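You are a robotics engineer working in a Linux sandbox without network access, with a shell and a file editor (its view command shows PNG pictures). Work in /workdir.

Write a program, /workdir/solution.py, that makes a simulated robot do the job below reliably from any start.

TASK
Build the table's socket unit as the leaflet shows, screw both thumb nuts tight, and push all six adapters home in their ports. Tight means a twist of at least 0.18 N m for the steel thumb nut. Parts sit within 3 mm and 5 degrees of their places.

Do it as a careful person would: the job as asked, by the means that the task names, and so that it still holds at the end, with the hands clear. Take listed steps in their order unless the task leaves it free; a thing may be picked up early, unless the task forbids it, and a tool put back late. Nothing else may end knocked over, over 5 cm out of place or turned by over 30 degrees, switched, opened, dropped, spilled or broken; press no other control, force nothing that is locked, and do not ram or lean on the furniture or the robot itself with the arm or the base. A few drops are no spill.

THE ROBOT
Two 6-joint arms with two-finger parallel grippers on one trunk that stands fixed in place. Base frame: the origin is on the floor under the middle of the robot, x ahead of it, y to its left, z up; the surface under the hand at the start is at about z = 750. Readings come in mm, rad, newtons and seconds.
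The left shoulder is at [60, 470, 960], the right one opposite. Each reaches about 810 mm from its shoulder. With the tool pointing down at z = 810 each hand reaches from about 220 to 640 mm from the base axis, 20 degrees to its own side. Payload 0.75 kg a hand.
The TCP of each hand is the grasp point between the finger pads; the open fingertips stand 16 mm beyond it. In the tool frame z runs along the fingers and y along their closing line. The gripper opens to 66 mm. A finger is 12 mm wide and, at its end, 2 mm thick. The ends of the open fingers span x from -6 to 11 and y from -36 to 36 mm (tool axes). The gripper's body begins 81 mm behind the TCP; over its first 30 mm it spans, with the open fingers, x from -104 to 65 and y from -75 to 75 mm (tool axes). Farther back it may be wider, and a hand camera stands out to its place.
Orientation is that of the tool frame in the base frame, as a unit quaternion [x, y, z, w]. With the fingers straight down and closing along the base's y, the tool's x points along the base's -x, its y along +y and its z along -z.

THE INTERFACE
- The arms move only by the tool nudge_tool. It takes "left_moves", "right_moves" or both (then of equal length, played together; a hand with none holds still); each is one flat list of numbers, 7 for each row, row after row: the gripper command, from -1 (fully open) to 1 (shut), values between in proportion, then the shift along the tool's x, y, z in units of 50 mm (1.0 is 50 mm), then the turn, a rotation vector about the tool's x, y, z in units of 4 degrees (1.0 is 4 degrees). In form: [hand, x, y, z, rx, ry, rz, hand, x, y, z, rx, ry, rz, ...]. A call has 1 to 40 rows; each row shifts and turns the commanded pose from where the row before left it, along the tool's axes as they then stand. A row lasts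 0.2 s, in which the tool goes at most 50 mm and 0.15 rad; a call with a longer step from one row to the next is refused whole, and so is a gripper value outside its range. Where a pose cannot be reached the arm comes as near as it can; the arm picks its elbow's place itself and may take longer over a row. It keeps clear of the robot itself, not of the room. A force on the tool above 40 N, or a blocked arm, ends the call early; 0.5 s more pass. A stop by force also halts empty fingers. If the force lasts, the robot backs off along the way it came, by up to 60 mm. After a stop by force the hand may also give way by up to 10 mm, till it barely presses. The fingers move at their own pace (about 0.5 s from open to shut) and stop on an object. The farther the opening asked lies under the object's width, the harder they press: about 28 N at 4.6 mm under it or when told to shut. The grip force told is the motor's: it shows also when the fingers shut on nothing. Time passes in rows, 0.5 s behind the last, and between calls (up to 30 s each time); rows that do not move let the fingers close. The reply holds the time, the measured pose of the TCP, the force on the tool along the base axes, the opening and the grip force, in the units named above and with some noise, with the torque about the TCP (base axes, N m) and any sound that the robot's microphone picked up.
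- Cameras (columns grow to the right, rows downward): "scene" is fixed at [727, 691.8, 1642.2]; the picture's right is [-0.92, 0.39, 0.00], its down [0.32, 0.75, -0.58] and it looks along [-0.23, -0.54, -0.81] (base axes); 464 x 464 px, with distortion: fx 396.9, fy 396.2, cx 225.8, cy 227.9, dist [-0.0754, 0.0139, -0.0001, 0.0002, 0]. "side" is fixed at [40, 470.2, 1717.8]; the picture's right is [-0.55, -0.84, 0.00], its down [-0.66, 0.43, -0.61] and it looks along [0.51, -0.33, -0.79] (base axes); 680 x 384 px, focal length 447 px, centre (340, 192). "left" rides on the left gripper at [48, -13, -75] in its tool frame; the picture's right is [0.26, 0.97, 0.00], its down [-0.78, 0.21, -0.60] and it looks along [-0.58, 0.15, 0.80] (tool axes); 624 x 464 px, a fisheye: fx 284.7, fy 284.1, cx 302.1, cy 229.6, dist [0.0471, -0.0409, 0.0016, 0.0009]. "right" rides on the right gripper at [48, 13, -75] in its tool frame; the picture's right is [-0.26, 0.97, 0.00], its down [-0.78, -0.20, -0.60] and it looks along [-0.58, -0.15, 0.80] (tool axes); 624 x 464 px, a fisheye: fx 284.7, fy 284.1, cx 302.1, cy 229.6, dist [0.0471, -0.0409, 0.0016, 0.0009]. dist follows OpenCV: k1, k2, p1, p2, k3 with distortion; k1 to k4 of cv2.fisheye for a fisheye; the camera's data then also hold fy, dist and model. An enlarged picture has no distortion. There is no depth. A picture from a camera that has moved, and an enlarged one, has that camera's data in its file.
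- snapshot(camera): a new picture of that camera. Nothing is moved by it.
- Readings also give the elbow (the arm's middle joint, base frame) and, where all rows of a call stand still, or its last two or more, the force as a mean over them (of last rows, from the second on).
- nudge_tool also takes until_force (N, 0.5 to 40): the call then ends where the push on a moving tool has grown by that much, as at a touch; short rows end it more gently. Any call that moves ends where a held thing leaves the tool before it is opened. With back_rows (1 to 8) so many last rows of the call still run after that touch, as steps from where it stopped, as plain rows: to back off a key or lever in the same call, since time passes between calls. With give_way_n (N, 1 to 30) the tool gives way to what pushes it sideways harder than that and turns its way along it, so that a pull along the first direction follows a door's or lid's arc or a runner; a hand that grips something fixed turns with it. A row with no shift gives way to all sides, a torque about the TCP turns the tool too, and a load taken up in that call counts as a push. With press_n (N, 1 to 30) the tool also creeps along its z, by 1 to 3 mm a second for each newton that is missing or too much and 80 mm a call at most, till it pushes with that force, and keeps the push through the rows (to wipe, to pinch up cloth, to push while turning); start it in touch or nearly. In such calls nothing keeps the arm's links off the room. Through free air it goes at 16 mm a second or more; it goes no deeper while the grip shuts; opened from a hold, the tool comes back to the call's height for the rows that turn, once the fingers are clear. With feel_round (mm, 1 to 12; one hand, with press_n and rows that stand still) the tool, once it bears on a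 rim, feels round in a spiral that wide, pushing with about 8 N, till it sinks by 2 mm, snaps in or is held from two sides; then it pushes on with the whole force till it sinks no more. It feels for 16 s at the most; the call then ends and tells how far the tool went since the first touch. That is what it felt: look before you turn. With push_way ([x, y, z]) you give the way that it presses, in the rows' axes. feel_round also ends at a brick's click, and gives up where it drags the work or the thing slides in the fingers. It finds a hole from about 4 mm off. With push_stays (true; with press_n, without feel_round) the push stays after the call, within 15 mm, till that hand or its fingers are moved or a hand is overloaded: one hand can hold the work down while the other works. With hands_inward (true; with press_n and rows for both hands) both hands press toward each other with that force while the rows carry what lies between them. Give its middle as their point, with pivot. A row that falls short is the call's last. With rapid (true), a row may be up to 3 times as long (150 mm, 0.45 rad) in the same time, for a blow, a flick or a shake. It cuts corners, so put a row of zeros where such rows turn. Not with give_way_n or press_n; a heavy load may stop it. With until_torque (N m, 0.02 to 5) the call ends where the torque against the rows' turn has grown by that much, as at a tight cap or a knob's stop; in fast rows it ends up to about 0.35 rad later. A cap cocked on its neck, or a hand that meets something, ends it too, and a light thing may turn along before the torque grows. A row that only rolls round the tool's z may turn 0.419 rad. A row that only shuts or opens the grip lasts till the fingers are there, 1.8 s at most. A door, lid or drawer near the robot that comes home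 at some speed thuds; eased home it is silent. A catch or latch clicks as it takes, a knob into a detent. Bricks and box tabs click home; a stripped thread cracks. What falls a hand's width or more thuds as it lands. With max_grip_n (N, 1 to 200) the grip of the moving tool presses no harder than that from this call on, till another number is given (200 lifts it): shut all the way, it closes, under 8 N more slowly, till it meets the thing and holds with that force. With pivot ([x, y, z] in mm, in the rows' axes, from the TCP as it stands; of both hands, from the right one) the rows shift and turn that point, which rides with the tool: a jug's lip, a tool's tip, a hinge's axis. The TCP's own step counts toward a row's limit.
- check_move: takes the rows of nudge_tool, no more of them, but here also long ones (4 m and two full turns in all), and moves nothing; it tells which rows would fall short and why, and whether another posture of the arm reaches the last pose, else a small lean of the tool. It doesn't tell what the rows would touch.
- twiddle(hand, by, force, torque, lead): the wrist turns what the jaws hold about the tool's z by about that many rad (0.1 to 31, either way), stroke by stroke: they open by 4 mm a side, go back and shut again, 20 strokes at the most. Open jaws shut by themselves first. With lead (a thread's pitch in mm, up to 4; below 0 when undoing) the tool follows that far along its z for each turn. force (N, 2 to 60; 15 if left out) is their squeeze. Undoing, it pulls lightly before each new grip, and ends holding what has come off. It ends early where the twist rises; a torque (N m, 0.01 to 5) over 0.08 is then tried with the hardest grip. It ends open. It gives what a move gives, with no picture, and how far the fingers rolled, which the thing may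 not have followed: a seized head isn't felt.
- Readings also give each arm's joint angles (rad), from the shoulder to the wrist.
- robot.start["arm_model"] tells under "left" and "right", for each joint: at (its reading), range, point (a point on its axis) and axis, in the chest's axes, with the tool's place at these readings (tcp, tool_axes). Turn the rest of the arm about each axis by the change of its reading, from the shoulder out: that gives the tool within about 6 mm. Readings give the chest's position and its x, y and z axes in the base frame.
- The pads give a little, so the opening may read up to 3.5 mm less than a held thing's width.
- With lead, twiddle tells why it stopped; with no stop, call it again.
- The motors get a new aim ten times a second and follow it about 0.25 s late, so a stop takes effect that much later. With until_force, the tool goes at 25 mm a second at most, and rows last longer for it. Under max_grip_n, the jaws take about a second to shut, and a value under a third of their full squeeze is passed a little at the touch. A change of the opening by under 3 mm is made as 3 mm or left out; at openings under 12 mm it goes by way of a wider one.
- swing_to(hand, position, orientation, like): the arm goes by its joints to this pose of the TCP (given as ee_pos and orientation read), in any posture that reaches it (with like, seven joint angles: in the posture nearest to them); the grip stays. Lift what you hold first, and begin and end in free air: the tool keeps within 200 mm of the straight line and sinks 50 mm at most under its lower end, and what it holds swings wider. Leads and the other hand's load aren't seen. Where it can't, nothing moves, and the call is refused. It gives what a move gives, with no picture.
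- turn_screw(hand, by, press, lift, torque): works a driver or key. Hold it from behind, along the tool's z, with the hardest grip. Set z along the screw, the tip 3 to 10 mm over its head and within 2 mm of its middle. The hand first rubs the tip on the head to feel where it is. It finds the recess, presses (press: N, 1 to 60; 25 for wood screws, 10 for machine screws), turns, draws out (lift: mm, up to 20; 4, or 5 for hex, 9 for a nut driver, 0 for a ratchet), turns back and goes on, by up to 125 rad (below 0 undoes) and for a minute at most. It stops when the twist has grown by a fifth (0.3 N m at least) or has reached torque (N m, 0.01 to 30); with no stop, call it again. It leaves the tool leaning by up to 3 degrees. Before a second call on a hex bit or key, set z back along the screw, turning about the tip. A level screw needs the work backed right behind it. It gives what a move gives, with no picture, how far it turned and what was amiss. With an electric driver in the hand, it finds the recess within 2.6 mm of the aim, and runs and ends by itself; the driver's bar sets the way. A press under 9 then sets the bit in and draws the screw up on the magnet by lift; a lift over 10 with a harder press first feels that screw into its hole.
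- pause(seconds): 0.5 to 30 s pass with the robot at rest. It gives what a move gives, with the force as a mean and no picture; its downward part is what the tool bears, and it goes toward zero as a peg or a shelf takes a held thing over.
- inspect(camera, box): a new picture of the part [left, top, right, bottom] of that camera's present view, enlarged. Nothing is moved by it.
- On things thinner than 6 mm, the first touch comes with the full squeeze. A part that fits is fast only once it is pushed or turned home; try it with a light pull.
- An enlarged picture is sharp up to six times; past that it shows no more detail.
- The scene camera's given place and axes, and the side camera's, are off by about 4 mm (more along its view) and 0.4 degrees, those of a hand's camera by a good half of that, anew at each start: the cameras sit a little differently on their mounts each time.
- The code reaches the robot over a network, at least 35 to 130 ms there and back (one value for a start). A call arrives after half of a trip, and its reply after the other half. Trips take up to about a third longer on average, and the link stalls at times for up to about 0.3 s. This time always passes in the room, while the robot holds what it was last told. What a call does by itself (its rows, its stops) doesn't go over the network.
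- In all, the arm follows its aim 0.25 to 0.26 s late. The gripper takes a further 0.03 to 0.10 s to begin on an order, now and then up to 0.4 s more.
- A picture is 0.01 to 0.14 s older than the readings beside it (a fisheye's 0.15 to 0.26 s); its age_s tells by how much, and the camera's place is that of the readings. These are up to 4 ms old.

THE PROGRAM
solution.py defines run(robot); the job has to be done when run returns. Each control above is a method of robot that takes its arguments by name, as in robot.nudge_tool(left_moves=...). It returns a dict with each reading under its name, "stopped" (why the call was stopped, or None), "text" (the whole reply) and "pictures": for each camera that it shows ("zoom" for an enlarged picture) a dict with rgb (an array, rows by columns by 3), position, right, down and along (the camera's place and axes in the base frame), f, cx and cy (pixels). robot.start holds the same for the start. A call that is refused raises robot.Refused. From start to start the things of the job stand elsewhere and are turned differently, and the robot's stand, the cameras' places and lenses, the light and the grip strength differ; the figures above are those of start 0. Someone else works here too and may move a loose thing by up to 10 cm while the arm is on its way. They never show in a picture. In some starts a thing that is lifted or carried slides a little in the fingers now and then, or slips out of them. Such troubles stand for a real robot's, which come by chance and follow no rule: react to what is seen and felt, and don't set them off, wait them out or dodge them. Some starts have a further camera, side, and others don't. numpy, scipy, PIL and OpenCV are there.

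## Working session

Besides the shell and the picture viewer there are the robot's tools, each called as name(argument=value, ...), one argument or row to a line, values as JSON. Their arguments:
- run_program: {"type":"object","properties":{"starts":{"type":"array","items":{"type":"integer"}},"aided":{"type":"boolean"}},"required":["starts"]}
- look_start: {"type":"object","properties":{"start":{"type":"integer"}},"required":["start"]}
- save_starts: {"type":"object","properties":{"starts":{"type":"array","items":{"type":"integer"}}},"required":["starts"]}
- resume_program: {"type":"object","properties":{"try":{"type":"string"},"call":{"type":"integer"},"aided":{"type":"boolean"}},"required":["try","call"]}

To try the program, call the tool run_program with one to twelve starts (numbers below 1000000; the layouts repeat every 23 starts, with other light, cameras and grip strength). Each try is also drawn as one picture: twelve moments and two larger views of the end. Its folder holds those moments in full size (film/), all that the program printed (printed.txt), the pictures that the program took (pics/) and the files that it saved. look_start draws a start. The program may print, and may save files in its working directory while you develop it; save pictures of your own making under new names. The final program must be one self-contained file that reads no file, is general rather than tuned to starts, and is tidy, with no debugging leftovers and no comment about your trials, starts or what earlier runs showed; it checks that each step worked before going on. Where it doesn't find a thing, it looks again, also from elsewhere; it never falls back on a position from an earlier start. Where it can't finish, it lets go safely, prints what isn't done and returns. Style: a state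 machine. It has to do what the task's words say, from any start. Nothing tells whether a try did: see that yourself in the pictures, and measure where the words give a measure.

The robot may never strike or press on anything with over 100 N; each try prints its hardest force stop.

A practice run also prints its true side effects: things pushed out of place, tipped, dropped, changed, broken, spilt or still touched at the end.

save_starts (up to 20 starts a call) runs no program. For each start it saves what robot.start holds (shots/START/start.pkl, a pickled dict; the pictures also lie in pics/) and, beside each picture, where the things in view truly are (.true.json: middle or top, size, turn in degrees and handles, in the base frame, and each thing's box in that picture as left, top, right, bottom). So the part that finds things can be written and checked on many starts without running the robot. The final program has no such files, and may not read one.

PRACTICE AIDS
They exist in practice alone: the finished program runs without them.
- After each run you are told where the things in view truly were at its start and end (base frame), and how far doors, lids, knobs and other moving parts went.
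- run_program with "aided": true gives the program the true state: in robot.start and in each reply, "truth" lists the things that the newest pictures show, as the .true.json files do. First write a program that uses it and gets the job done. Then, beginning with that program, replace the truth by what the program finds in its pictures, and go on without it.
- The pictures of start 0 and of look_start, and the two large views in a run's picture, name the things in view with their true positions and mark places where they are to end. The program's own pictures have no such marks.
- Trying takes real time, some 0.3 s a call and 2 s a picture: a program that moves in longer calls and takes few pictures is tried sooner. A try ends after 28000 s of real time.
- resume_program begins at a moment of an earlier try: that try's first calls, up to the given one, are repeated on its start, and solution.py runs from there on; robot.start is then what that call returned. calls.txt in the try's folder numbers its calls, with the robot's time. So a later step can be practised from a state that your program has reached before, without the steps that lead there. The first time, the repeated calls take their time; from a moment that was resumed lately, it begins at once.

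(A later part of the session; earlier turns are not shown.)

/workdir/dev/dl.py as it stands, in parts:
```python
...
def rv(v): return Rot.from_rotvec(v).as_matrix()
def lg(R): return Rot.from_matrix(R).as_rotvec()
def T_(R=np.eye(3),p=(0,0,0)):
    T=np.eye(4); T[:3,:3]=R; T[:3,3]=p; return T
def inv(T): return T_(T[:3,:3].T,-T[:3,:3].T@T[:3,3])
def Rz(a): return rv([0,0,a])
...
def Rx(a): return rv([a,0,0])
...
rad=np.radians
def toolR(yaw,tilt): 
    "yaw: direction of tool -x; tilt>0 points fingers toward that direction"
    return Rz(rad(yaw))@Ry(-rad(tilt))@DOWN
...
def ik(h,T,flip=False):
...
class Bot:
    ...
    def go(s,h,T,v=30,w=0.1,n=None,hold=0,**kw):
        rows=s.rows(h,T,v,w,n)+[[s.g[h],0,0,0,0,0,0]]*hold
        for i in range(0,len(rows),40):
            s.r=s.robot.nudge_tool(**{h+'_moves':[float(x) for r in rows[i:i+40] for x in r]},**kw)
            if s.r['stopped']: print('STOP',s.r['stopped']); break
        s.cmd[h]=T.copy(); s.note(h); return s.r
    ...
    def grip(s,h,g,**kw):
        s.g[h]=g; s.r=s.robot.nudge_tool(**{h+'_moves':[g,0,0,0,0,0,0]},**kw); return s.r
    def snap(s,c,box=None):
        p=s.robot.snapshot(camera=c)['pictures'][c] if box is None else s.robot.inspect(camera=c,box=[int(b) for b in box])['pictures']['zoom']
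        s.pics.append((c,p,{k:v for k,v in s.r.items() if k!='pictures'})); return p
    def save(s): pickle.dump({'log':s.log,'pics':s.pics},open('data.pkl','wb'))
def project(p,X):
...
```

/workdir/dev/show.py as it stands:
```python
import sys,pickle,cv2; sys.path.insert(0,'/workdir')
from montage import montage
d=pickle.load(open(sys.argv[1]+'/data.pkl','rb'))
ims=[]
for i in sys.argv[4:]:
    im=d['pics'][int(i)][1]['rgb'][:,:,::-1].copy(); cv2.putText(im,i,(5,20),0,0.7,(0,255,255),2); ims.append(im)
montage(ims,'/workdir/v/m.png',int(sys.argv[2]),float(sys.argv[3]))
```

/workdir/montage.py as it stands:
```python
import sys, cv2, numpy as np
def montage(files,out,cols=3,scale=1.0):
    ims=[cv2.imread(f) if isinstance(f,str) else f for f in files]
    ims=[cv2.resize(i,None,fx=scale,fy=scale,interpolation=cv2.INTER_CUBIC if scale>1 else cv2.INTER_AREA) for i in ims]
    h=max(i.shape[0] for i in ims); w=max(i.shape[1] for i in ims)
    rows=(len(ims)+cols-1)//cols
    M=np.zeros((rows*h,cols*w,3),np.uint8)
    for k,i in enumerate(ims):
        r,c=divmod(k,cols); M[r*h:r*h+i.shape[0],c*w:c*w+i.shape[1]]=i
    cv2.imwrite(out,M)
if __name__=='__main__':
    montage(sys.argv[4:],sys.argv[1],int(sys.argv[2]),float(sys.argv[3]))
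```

View /workdir/v/m.png

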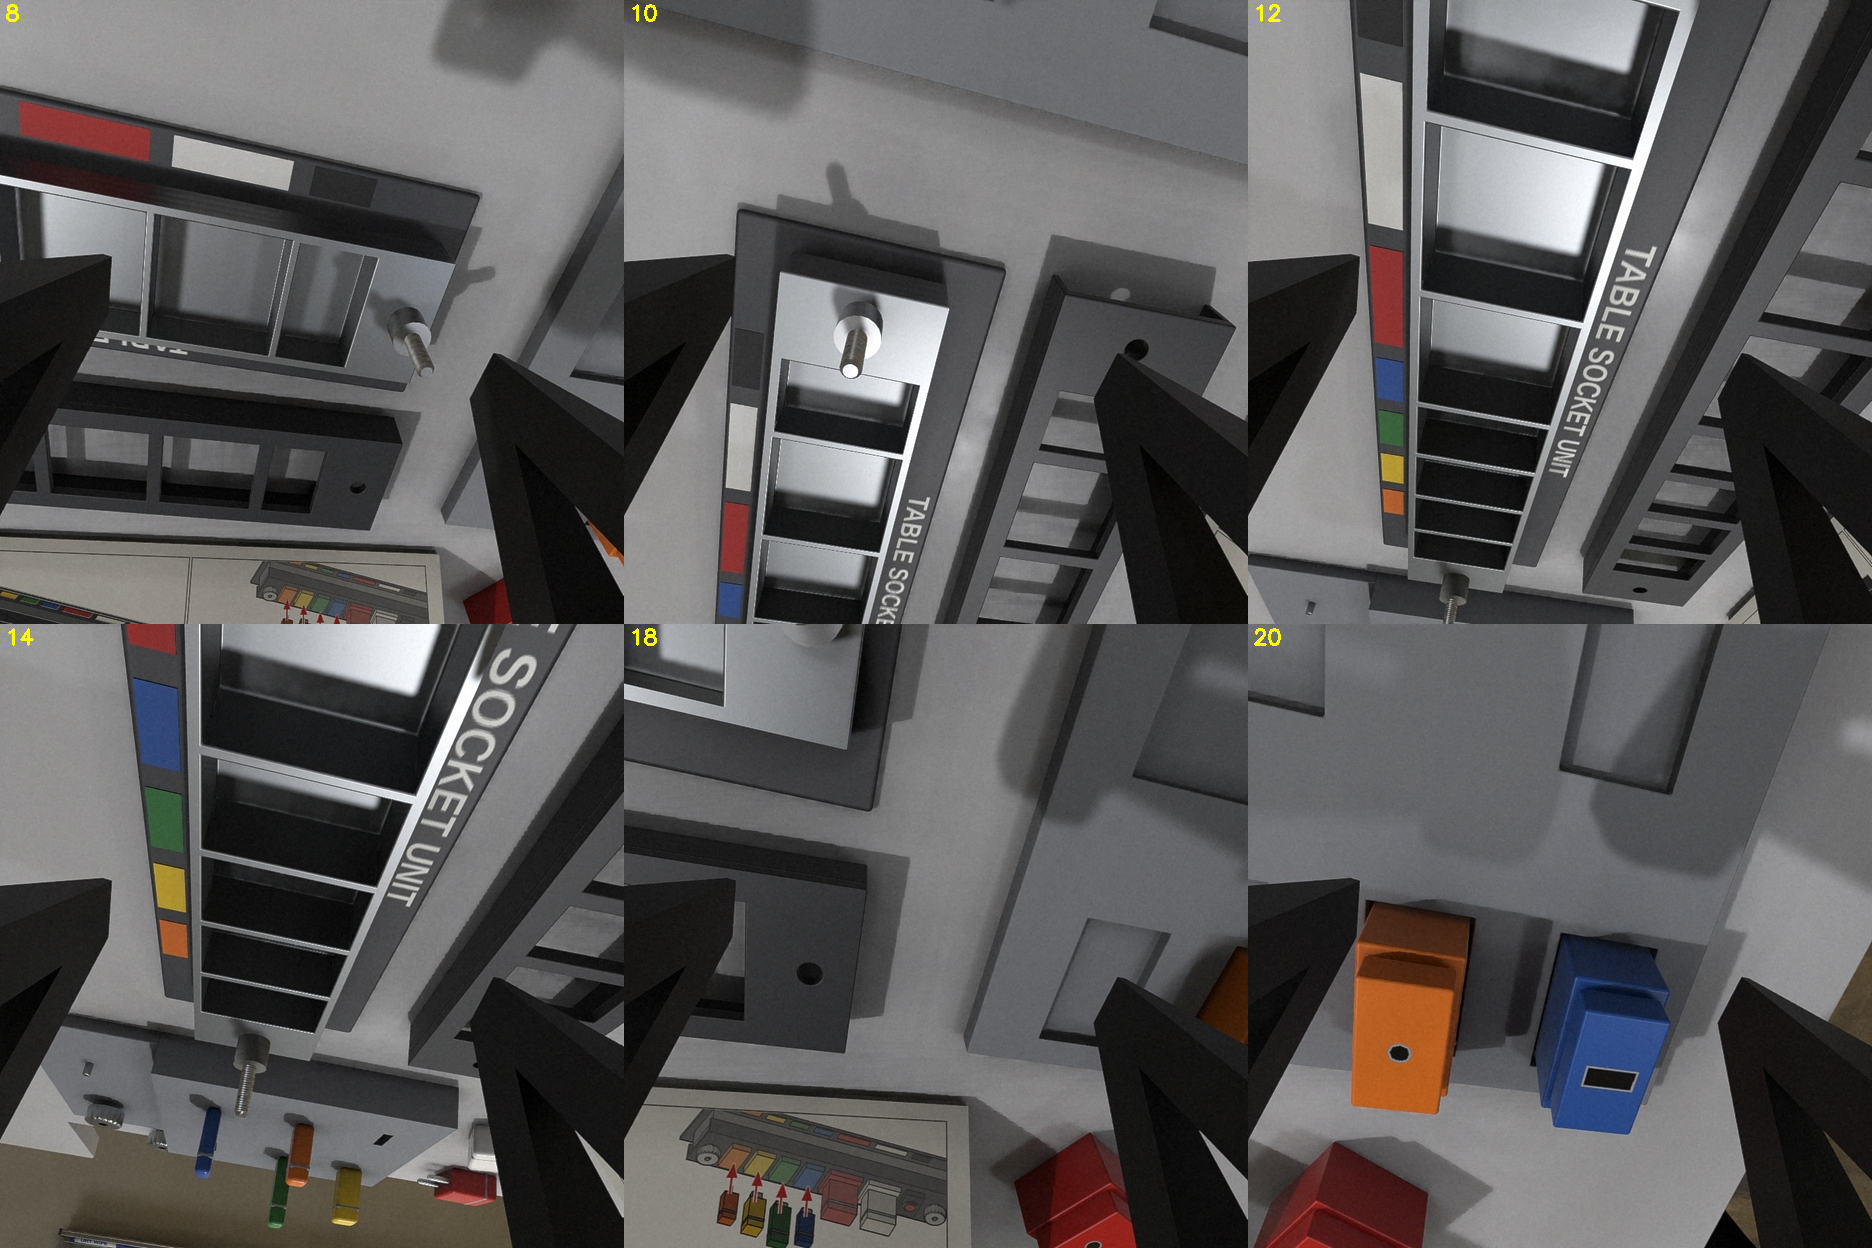

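```bash
cd /workdir; python3 dev/show.py runs/006_start0 3 1.0 24 26 28 30 32 34
```

```text
(no output)
```

View /workdir/v/m.png

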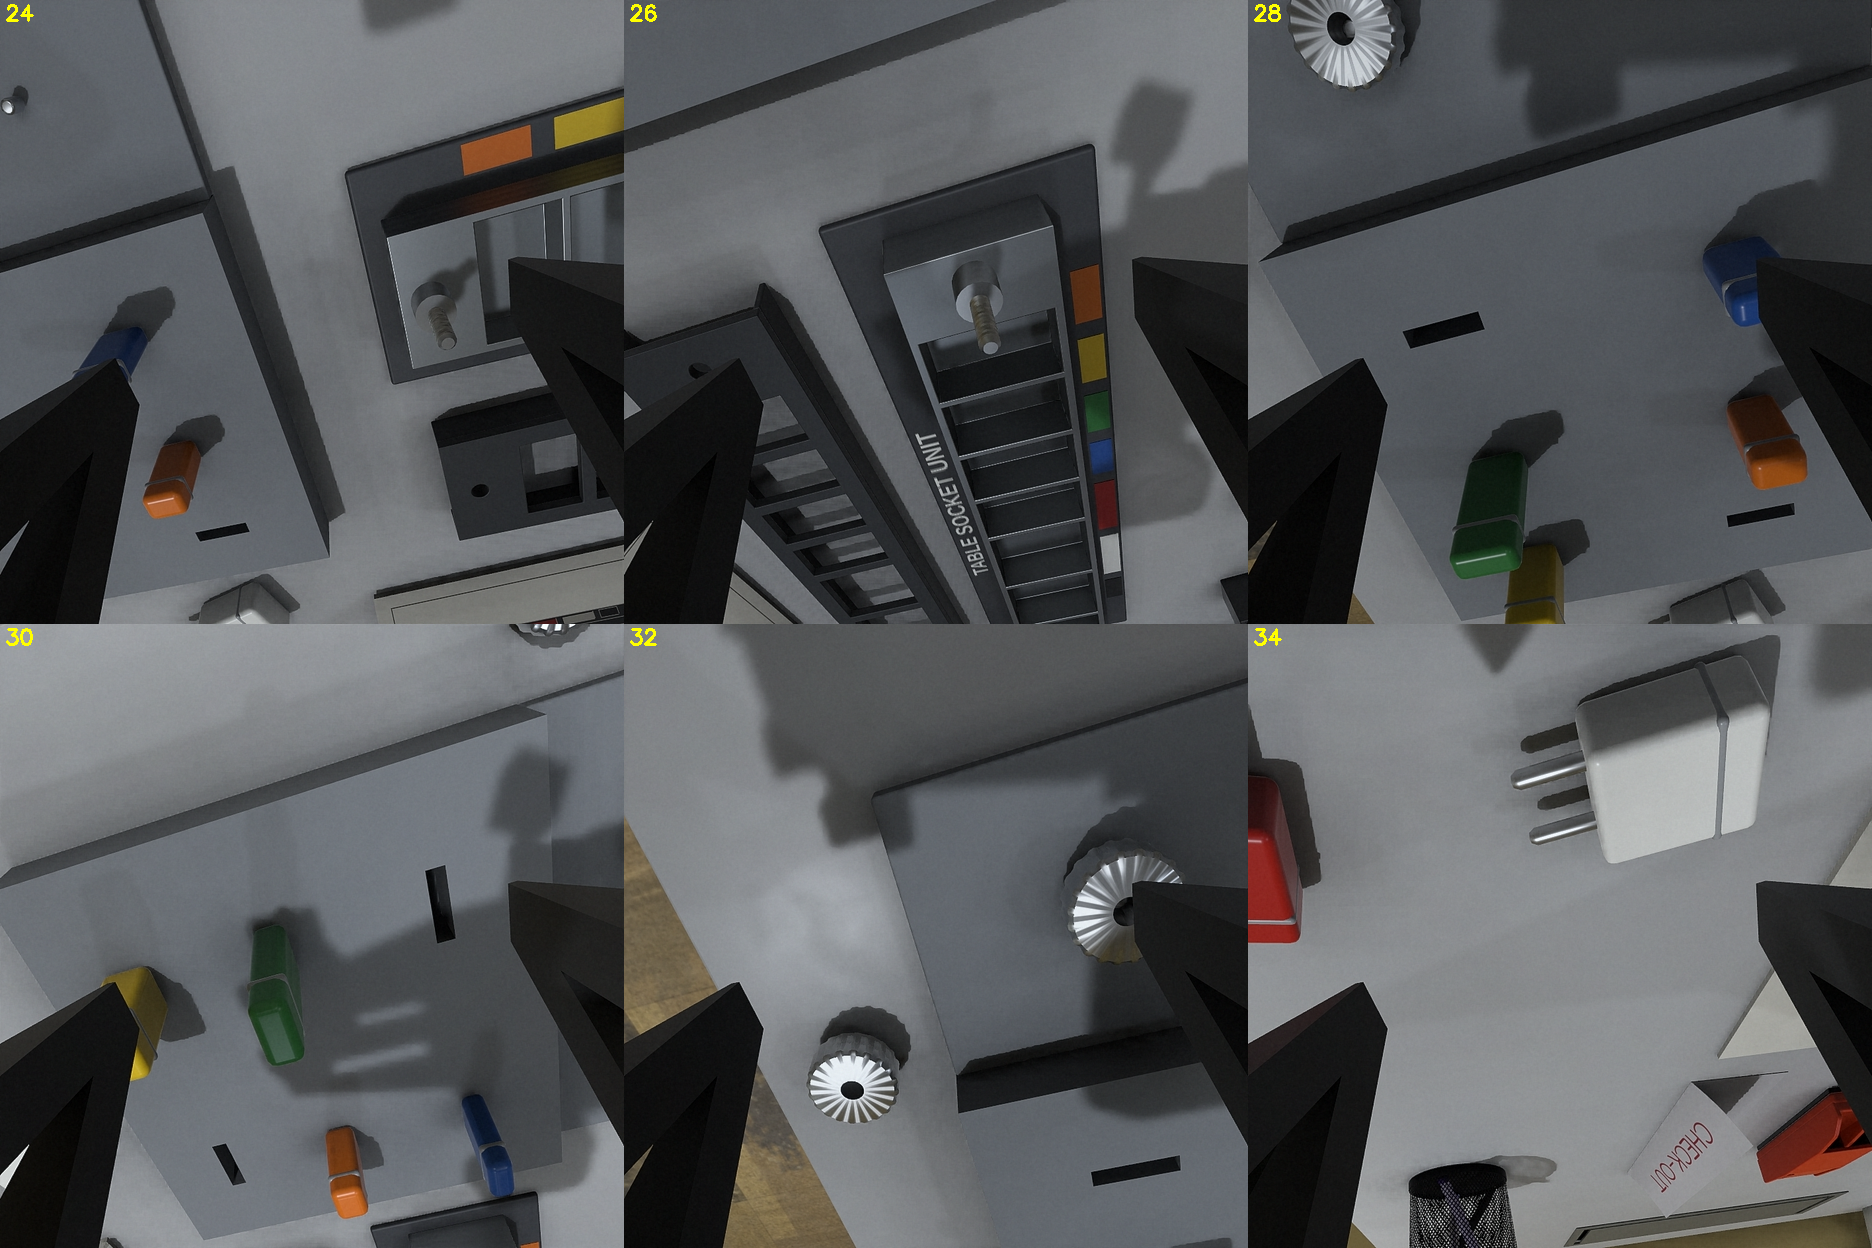

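```bash
cd /workdir; cat > dev/ba.py <<'E'
"""development: parametric edge bundle adjustment for measuring part geometry"""
from dl import *
from scipy.optimize import least_squares
def camT(p): return T_(Rot.from_matrix(np.c_[p['right'],p['down'],p['along']]).as_matrix(),p['position'])
def proj(p,C,X):
    q=dict(p); q['position']=C[:3,3]; q['right'],q['down'],q['along']=C[:3,0],C[:3,1],C[:3,2]; return project(q,X)
def rect(x0,x1,y0,y1,z): 
    c=[(x0,y0,z),(x1,y0,z),(x1,y1,z),(x0,y1,z)]; return [(c[i],c[(i+1)%4]) for i in range(4)]
def circ(x,y,z,r,n=12):
    k=r*(1+1/np.cos(np.pi/n))/2
    c=[(x+k*np.cos(2*np.pi*i/n),y+k*np.sin(2*np.pi*i/n),z) for i in range(n)]; return [(c[i],c[(i+1)%n]) for i in range(n)]
def verts(x0,x1,y0,y1,z0,z1): return [((x,y,z0),(x,y,z1)) for x in(x0,x1) for y in(y0,y1)]
def hidden(o,X,boxes):
    out=np.zeros(len(X),bool); d=o-X; d=d/np.linalg.norm(d,axis=1)[:,None]; d[np.abs(d)<1e-9]=1e-9
    for b in boxes:
        lo=np.array(b[0::2])+.05; hi=np.array(b[1::2])-.05
        a=(lo-X)/d; c=(hi-X)/d; t0=np.minimum(a,c).max(1); t1=np.maximum(a,c).min(1); out|=(t1>np.maximum(t0,0))
    return out
def sample(E,step):
    E=np.array(E,float); idx=[];t=[]
    for i,(a,b) in enumerate(E):
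        n=max(1,int(np.linalg.norm(b-a)/step)); idx+=[i]*n; t+=list((np.arange(n)+.5)/n)
    return np.array(idx),np.array(t)[:,None]
def pts(E,idx,t):
    E=np.array(E,float); return E[idx,0]*(1-t)+E[idx,1]*t
def match(im,u,n,R,thr=2.5):
    k=np.arange(-R-1,R+1.01,.5); tg=np.c_[-n[:,1],n[:,0]]; P=0
    for s in(-2,-1,0,1,2):
        m=(u[:,None]+k[None,:,None]*n[:,None]+s*tg[:,None]).astype(np.float32); P=P+cv2.remap(im,m,None,cv2.INTER_LINEAR)/5
    G=np.linalg.norm(P[:,2:]-P[:,:-2],axis=2); kk=k[1:-1]
    pk=np.zeros_like(G,bool); pk[:,1:-1]=(G[:,1:-1]>G[:,:-2])&(G[:,1:-1]>=G[:,2:])
    S=np.where(pk,np.minimum(G,25)*np.exp(-(kk/R)**2*1.5),0); j=np.clip(S.argmax(1),1,len(kk)-2); i=np.arange(len(u))
    a,b,c=G[i,j-1],G[i,j],G[i,j+1]; off=kk[j]+.25*(a-c)/np.minimum(a-2*b+c,-1e-6)
    return off,(S.max(1)>0)&(b>thr)
def draw(p,C,E,boxes,mask=None,scale=1):
    im=cv2.resize(p['rgb'][:,:,::-1].copy(),None,fx=scale,fy=scale,interpolation=cv2.INTER_CUBIC); idx,t=sample(E,1.0); X=pts(E,idx,t); v=~hidden(C[:3,3],X,boxes)&((X-C[:3,3])@C[:3,2]>10)
    for x,y in (proj(p,C,X[v])+.5)*scale-.5:
        if 0<=x<im.shape[1]-1 and 0<=y<im.shape[0]-1: im[int(round(y)),int(round(x))]=(255,0,255)
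    return im
def dark_mask(p):
    g=cv2.GaussianBlur(p['rgb'].mean(2).astype(np.float32),(0,0),2); return g
def pnp(p,X,u,C0):
    f=lambda v:(proj(p,C0@T_(rv(v[:3]),v[3:]),np.array(X,float))-u).ravel()
    r=least_squares(f,np.zeros(6),x_scale=[.01]*3+[1]*3); return C0@T_(rv(r.x[:3]),r.x[3:]),np.abs(r.fun).max()
def bundle(model,par,free,views,Cs,radii=(8,5,3,2,2),step=2.0,masks=None,verbose=True):
    ims=[cv2.GaussianBlur(p['rgb'].astype(np.float32),(0,0),.7) for p in views]; par=dict(par)
    for R in radii:
        E,B=model(par); idx,t=sample(E,step); X=pts(E,idx,t); D=pts(E,idx,t+1e-3)-X; obs=[]
        for vi,(p,C,im) in enumerate(zip(views,Cs,ims)):
            v=~hidden(C[:3,3],X,B)&((X-C[:3,3])@C[:3,2]>10); u=proj(p,C,X); d=proj(p,C,X+D)-u; d/=np.linalg.norm(d,axis=1)[:,None]+1e-12
            v&=(u[:,0]>8)&(u[:,1]>8)&(u[:,0]<im.shape[1]-8)&(u[:,1]<im.shape[0]-8); s=np.where(v)[0]
            if masks is not None: s=s[masks[vi][u[s,1].astype(int),u[s,0].astype(int)]==0]
            n=np.c_[-d[s,1],d[s,0]]; off,ok=match(im,u[s],n,R); obs.append((s[ok],(u[s]+off[:,None]*n)[ok],n[ok]))
        def f(v):
            q=dict(par); q.update({k:par[k]+x for k,x in zip(free,v)}); Xq=pts(model(q)[0],idx,t); w=v[len(free):].reshape(-1,6)
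            return np.concatenate([((proj(p,C@T_(rv(x[:3]/200),x[3:]),Xq[s])-m)*n).sum(1) for p,C,x,(s,m,n) in zip(views,Cs,w,obs)]+[v*.02])
        r=least_squares(f,np.zeros(len(free)+6*len(views)),loss='cauchy',f_scale=R/4,max_nfev=12); v=r.x
        par.update({k:par[k]+x for k,x in zip(free,v)}); Cs=[C@T_(rv(x[:3]/200),x[3:]) for C,x in zip(Cs,v[len(free):].reshape(-1,6))]
        if verbose: print(R,len(r.fun),np.median(np.abs(r.fun)).round(2))
    return par,Cs
E
cat > dev/g1.py <<'E'
from ba import *
import sys; sys.path.insert(0,'/workdir'); from montage import montage
d=pickle.load(open('/workdir/runs/006_start0/data.pkl','rb')); P=[x[1] for x in d['pics']]
W=[27,45,45,27,27,27,27]
def bays(q):
    tot=sum(W)+7*q['c']+6*q['w']; x=-tot/2; out=[]
    for w in W: out.append((x+(w+q['c'])/2,w)); x+=w+q['c']+q['w']
    return out
def model(q):
    E=rect(-q['Px'],q['Px'],q['Py0'],q['Py1'],q['Pz'])+rect(-156.5,156.5,-q['By'],q['By'],q['H'])
    for x,w in bays(q):
        E+=rect(x-(w+q['c'])/2,x+(w+q['c'])/2,-q['cy'],q['cy'],q['H'])
        if x>-90: E+=rect(x-w/2+q['m'],x+w/2-q['m'],q['l0'],q['l1'],q['Lz'])
    for s in(-1,1): E+=circ(s*q['S'],0,q['Cz'],q['Cr'])+circ(s*q['S'],0,q['Sz'],q['Sr'],8)
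    B=[(-156.5,156.5,-q['By'],q['By'],0,q['H'])]+[(s*q['S']-2.5,s*q['S']+2.5,-2.5,2.5,0,q['Sz']) for s in(-1,1)]
    return E,B
par=dict(c=1.2,w=2,Px=166,Py0=-46,Py1=40,Pz=3,By=26,H=22,cy=23.1,m=2,l0=-43,l1=-33,Lz=3.2,S=141,Cz=33,Cr=6.5,Sz=56,Sr=2.7)
if __name__=='__main__':
    Th=T_(Rz(-np.pi/2),[530,50,750])
    # coarse hand-picked points
    def pk(q):
        b=bays(q); e=lambda i,s:b[i][0]+s*(b[i][1]+q['c'])/2; H=q['H']; cy=q['cy']; By=q['By']; lab=lambda i,s,l:(b[i][0]+s*(b[i][1]/2-q['m']),q[l],q['Pz'])
        return {10:[((-156.5,-By,H),(156,272)),((-156.5,By,H),(324,308)),((-q['Px'],q['Py0'],q['Pz']),(114,209)),((-q['Px'],q['Py1'],q['Pz']),(381,268)),((e(0,-1),-cy,H),(157,358)),((e(0,-1),cy,H),(295,385)),((e(0,1),cy,H),(280,454)),((e(1,1),cy,H),(256,551)),((e(1,1),-cy,H),(139,535)),((-q['S'],0,q['Sz']),(226,371)),((-q['S'],0,q['Cz']),(232,337)),(lab(1,-1,'l0'),(107,404)),(lab(1,-1,'l1'),(133,406)),(lab(2,1,'l0'),(96,571))],
        8:[((-q['Px'],q['Py0'],q['Pz']),(481,193)),((-156.5,-By,H),(453,264)),((-q['S'],0,q['Sz']),(427,371)),((e(0,-1),-cy,H),(378,257)),((e(0,-1),cy,H),(347,366)),(lab(1,-1,'l0'),(294,161)),(lab(1,1,'l0'),(173,135)),(lab(2,1,'l0'),(20,103)),((e(1,1),-cy,H),(155,213)),((e(1,1),cy,H),(147,337))],
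        12:[(lab(1,-1,'l0'),(113,73)),(lab(1,-1,'l1'),(153,81)),(lab(2,-1,'l0'),(122,245)),(lab(6,1,'l0'),(136,512)),((e(1,1),cy,H),(387,159)),((e(1,1),-cy,H),(178,112)),((e(2,1),cy,H),(335,320)),((e(3,1),cy,H),(304,423)),((e(0,1),cy,H),(432,8))],
        14:[(lab(3,-1,'l0'),(133,54)),(lab(3,-1,'l1'),(178,62)),(lab(6,1,'l0'),(162,330)),((e(2,1),cy,H),(416,172)),((e(2,1),-cy,H),(201,122)),((e(6,1),cy,H),(319,408)),((e(6,1),-cy,H),(202,388)),((156.5,By,H),(312,437)),((q['S'],0,q['Sz']),(242,488))],
        26:[((q['Px'],q['Py1'],q['Pz']),(196,229)),((q['Px'],q['Py0'],q['Pz']),(470,145)),((156.5,By,H),(261,275)),((156.5,-By,H),(429,225)),((q['S'],0,q['Sz']),(366,347)),((e(6,1),cy,H),(295,344)),((e(6,1),-cy,H),(431,308)),(lab(6,1,'l0'),(475,265)),(lab(2,1,'l0'),(490,479)),(lab(2,-1,'l0'),(492,526))],
        24:[((q['Px'],q['Py0'],q['Pz']),(346,172)),((q['Px'],q['Py1'],q['Pz']),(393,383)),((156.5,-By,H),(387,237)),((156.5,By,H),(413,368)),((q['S'],0,q['Sz']),(447,342)),(lab(6,1,'l0'),(461,146)),(lab(6,-1,'l0'),(530,125)),((e(6,1),-cy,H),(474,222)),((e(6,1),cy,H),(486,343))]}
    D=pk(par); del D[12][4:]; ids=list(D); C0=[inv(Th)@camT(P[i]) for i in ids]; free=list(par)
    def f(v):
        q=dict(par); q.update({k:par[k]+x for k,x in zip(free,v)}); D=pk(q); w=v[len(free):].reshape(-1,6)
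        b=bays(q); e=lambda i,s:b[i][0]+s*(b[i][1]+q['c'])/2
        D[12][4:]=[((e(1,1),q['cy'],q['H']),(387,159)),((e(1,1),-q['cy'],q['H']),(178,112)),((e(2,1),q['cy'],q['H']),(335,320))][:0]
        return np.concatenate([(proj(P[i],C@T_(rv(x[:3]/200),x[3:]),np.array([a for a,b in D[i]]))-[b for a,b in D[i]]).ravel() for i,C,x in zip(ids,C0,w)]+[v*.05])
    r=least_squares(f,np.zeros(len(free)+6*len(ids)),loss='soft_l1'); v=r.x; print(np.abs(r.fun).max())
    par.update({k:par[k]+x for k,x in zip(free,v)}); par['Lz']=par['Pz']; print({k:round(float(x),2) for k,x in par.items()})
    Cs=[C@T_(rv(x[:3]/200),x[3:]) for C,x in zip(C0,v[len(free):].reshape(-1,6))]
    V=[P[i] for i in ids]
    par,Cs=bundle(model,par,free,V,Cs,radii=(4,3,2,2)); print({k:round(float(x),2) for k,x in par.items()}); print(bays(par))
    for i,C in zip(ids,Cs):
        H=camT(P[i])@inv(C); print(i,H[:3,3],np.degrees(lg(H[:3,:3]@Rz(np.pi/2))))
    pickle.dump((par,ids,Cs),open('g1.pkl','wb'))
    montage([draw(p,C,*model(par)) for p,C in zip(V,Cs)],'/workdir/v/m.png',3,1)
E
cd dev; time python3 g1.py
```

```text
3.6084182427307496
{'c': 2.23, 'w': 2.38, 'Px': 166.53, 'Py0': -45.84, 'Py1': 45.56, 'Pz': -0.7, 'By': 26.58, 'H': 21.79, 'cy': 23.78, 'm': 1.39, 'l0': -44.06, 'l1': -34.14, 'Lz': -0.7, 'S': 145.5, 'Cz': 33.88, 'Cr': 6.5, 'Sz': 56.94, 'Sr': 2.7}
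4 5330 0.23
3 5426 0.2
2 5443 0.16
2 5449 0.15
{'c': 2.01, 'w': 2.61, 'Px': 165.62, 'Py0': -45.57, 'Py1': 45.55, 'Pz': 0.62, 'By': 26.66, 'H': 22.59, 'cy': 23.72, 'm': 1.66, 'l0': -44.14, 'l1': -33.73, 'Lz': 0.87, 'S': 145.59, 'Cz': 35.29, 'Cr': 7.24, 'Sz': 57.83, 'Sr': 2.1}
[(np.float64(-112.87527086322768), 27), (np.float64(-72.25018057548512), 45), (np.float64(-22.62509028774255), 45), (np.float64(18.000000000000014), 27), (np.float64(49.62509028774257), 27), (np.float64(81.25018057548513), 27), (np.float64(112.8752708632277), 27)]
10 [518.761  31.772 764.646] [-4.898 -0.086  2.143]
8 [512.981  32.123 755.556] [-5.121  1.721  1.75 ]
12 [520.787  36.41  763.593] [-4.572 -0.012  3.06 ]
14 [519.173  40.317 761.656] [-4.243  0.393  3.51 ]
26 [515.276  59.448 752.89 ] [ 0.374 -1.969  0.537]
24 [517.971  61.166 752.259] [ 0.041 -1.037  0.664]
real	0m4.192s
user	0m6.326s
sys	0m0.338s
```

View /workdir/v/m.png

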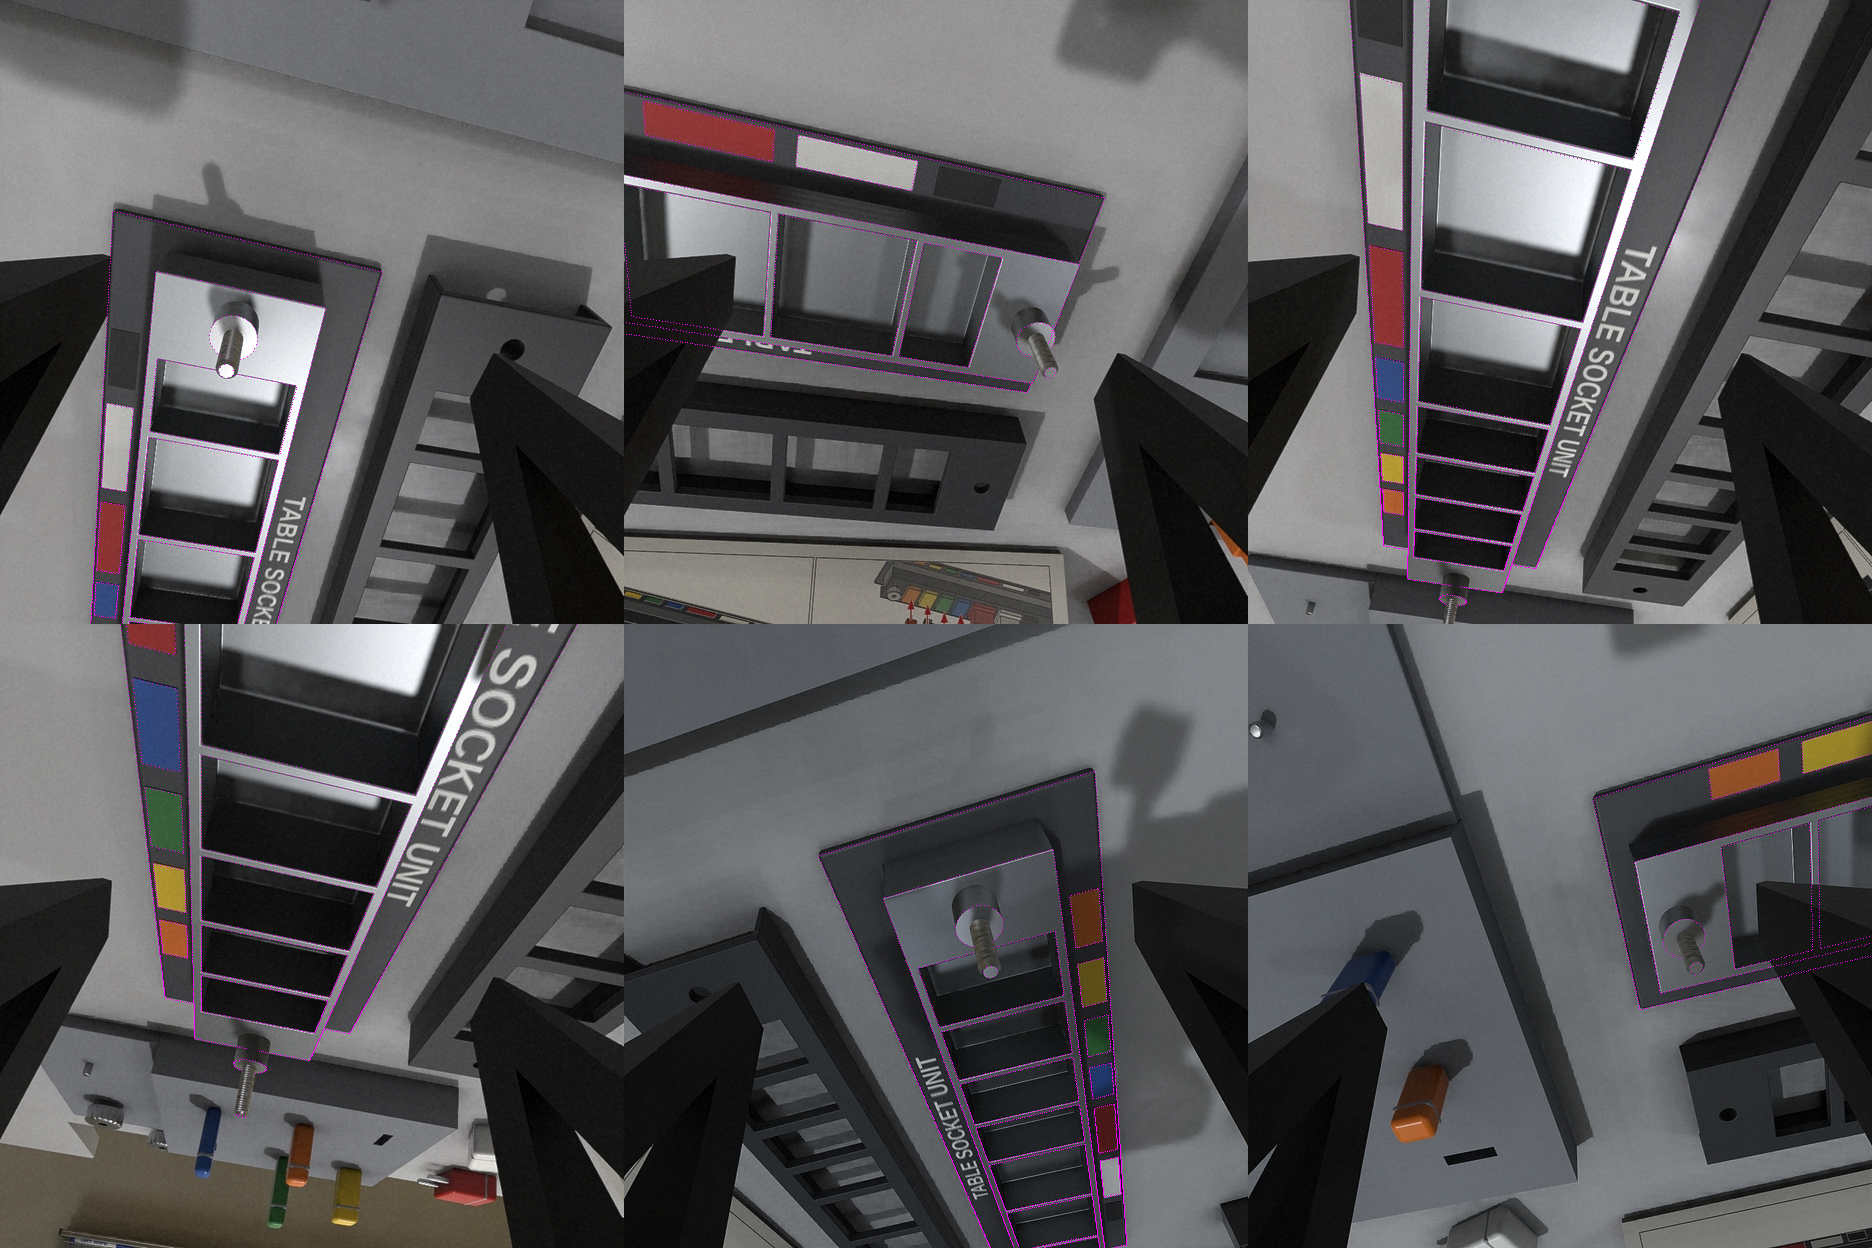

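```bash
cd /workdir/dev; cat > g2.py <<'E'
from ba import *
import sys; sys.path.insert(0,'/workdir'); from montage import montage
d=pickle.load(open('/workdir/runs/006_start0/data.pkl','rb')); P=[x[1] for x in d['pics']]
par,ids,Cs=pickle.load(open('g1.pkl','rb'))
def bays(q):
    W=[q['ws'],q['wl'],q['wl']]+[q['ws']]*4
    tot=sum(W)+7*q['c']+6*q['w']; x=-tot/2; out=[]
    for w in W: out.append((x+(w+q['c'])/2,w)); x+=w+q['c']+q['w']
    return out
def hood(q):
    E=rect(-q['hL'],q['hL'],-q['hW'],q['hW'],q['hH'])
    for x,w in bays(q): E+=rect(x-w/2+q['hm'],x+w/2-q['hm'],-q['hy'],q['hy'],q['hH'])
    for s in(-1,1): E+=circ(s*q['hS'],0,q['hH'],q['hr'],8)+[((-q['hL'],s*q['hW'],0),(q['hL'],s*q['hW'],0))]
    return list(np.array(E)@Rz(q['ha']/200).T+[q['hx'],q['hY'],0])
def model(q,withhood=True):
    E=rect(-q['Px'],q['Px'],q['Py0'],q['Py1'],q['Pz'])+rect(-q['Bx'],q['Bx'],-q['By'],q['By'],q['H'])
    for x,w in bays(q):
        E+=rect(x-(w+q['c'])/2,x+(w+q['c'])/2,-q['cy'],q['cy'],q['H'])
        if x>-90: E+=rect(x-w/2+q['m'],x+w/2-q['m'],q['l0'],q['l1'],q['Lz'])
    for s in(-1,1): E+=circ(s*q['S'],0,q['Cz'],q['Cr'])+circ(s*q['S'],0,q['Sz'],q['Sr'],8)
    B=[(-q['Bx'],q['Bx'],-q['By'],q['By'],0,q['H'])]+[(s*q['S']-2.5,s*q['S']+2.5,-2.5,2.5,0,q['Sz']) for s in(-1,1)]
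    if withhood: E+=hood(q); B+=[(-150,150,q['hY']-24,q['hY']+24,0,20.5)]
    return E,B
par.update(ws=27,wl=45,Bx=156.5,hL=156.5,hW=29.5,hH=21,hm=2,hy=20,hS=145.5,hr=3.5,ha=7,hx=-8,hY=90)
for k in 'Pz H Lz Cz Sz'.split(): par[k]+=2
Cs=[T_(p=[0,0,2])@C for C in Cs]
V=[P[i] for i in ids]
# hood holes and corners by hand
obs=[(0,(-1,0),(512,349)),(1,(-1,0),(358,488)),(2,(1,0),(392,590)),(4,(1,0),(76,371)),(5,(1,0),(480,490))]
cor=[(0,(-1,1),(611,327)),(0,(-1,-1),(441,292)),(1,(-1,1),(372,529)),(1,(-1,-1),(401,443)),(5,(1,-1),(438,443)),(5,(1,1),(459,539))]
def f(v):
    R=Rz(v[0]/200); t=np.array([v[1],v[2],v[3]])
    return np.concatenate([(proj(V[i],Cs[i],R@[s[0]*v[4],0,0]+t)-u).ravel() for i,s,u in obs]+[(proj(V[i],Cs[i],R@[s[0]*v[5],s[1]*v[6],0]+t)-u).ravel() for i,s,u in cor])
r=least_squares(f,[7,-8,90,21,145,156.5,29.5]); print(r.x,np.abs(r.fun).max())
par.update(ha=r.x[0],hx=r.x[1],hY=r.x[2],hS=r.x[4],hL=r.x[5],hW=r.x[6])
dz=21-r.x[3]
for k in 'Pz H Lz Cz Sz'.split(): par[k]+=dz
Cs=[T_(p=[0,0,dz])@C for C in Cs]
free=[k for k in par if k not in('hH','ws','hL')]
par,Cs=bundle(model,par,free,V,Cs,radii=(5,4,3,2,2,2)); s=156.5/par['hL']
print(s,{k:round(float(x*s),2) for k,x in par.items()}); print(np.array(bays(par))*s)
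pickle.dump((par,ids,Cs),open('g2.pkl','wb'))
montage([draw(p,C,*model(par)) for p,C in zip(V[:2],Cs)],'/workdir/v/m.png',2,1.2)
E
python3 g2.py
```

```text
[  5.731  -8.791  97.097  19.574 145.645 159.579  30.094] 3.564517777234755
5 8197 0.16
4 8234 0.15
3 8220 0.14
2 8197 0.13
2 8192 0.13
2 8191 0.13
0.9807062455049501 {'c': 1.7, 'w': 2.64, 'Px': 162.25, 'Py0': -44.62, 'Py1': 44.82, 'Pz': 3.28, 'By': 26.12, 'H': 25.11, 'cy': 23.24, 'm': 1.71, 'l0': -43.21, 'l1': -33.0, 'Lz': 3.63, 'S': 142.64, 'Cz': 37.55, 'Cr': 7.11, 'Sz': 59.56, 'Sr': 2.11, 'ws': 26.48, 'wl': 44.56, 'Bx': 153.3, 'hL': 156.5, 'hW': 29.52, 'hH': 20.59, 'hm': 0.81, 'hy': 20.56, 'hS': 142.6, 'hr': 4.0, 'ha': 5.72, 'hx': -8.22, 'hY': 95.46}
[[-110.548   26.479]
 [ -70.686   44.557]
 [ -21.785   44.557]
 [  18.078   26.479]
 [  48.901   26.479]
 [  79.725   26.479]
 [ 110.548   26.479]]
```

View /workdir/v/m.png

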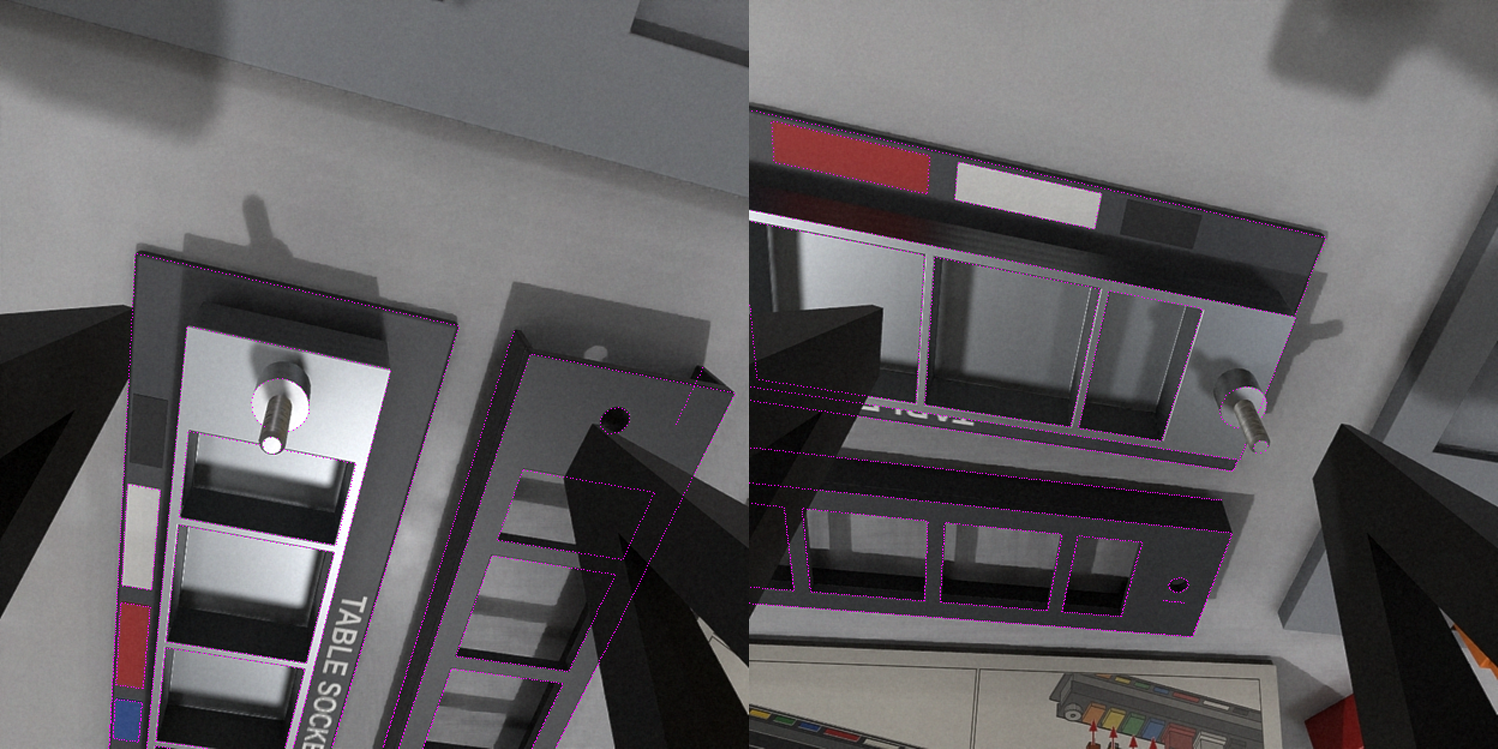

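```bash
cd /workdir
cat > solution.py <<'E'
import sys; sys.path.insert(0,'/workdir/dev')
from dl import *
def run(robot):
    b=Bot(robot); rng=np.random.default_rng(1)
    b.snap('scene'); b.snap('side')
    for h,s in (('left',1),('right',-1)):
        b.go(h,T_(toolR(0,0),[300,s*250,1000]))
    for h,s in (('left',1),('right',-1)):
        for g in (-.4,.3,1,-1):
            b.grip(h,g); b.snap(h)
        n=0
        while n<26:
            p=np.array([rng.uniform(330,560),s*rng.uniform(-50,330),rng.uniform(870,980)])
            yaw=np.degrees(np.arctan2(0-p[1],560-p[0]))+rng.uniform(-50,50); tilt=rng.uniform(-10,40)
            T=T_(toolR(yaw,tilt)@Rx(rad(rng.uniform(-15,15))),p); q=ik(h,T)
            if q is None or q[2]<.45 or abs(q[3])>1.3 or abs(q[5])>2.5 or q[4]<.3 or abs(yaw)>130: continue
            if (T@[65,0,-95,1])[2]<850 or (T@[-104,0,-95,1])[0]>660: continue
            b.go(h,T,hold=2); b.snap(h); n+=1
        b.go(h,T_(toolR(0,0),[300,s*300,1000]))
    b.save()
E
```

```text
(no output)
```

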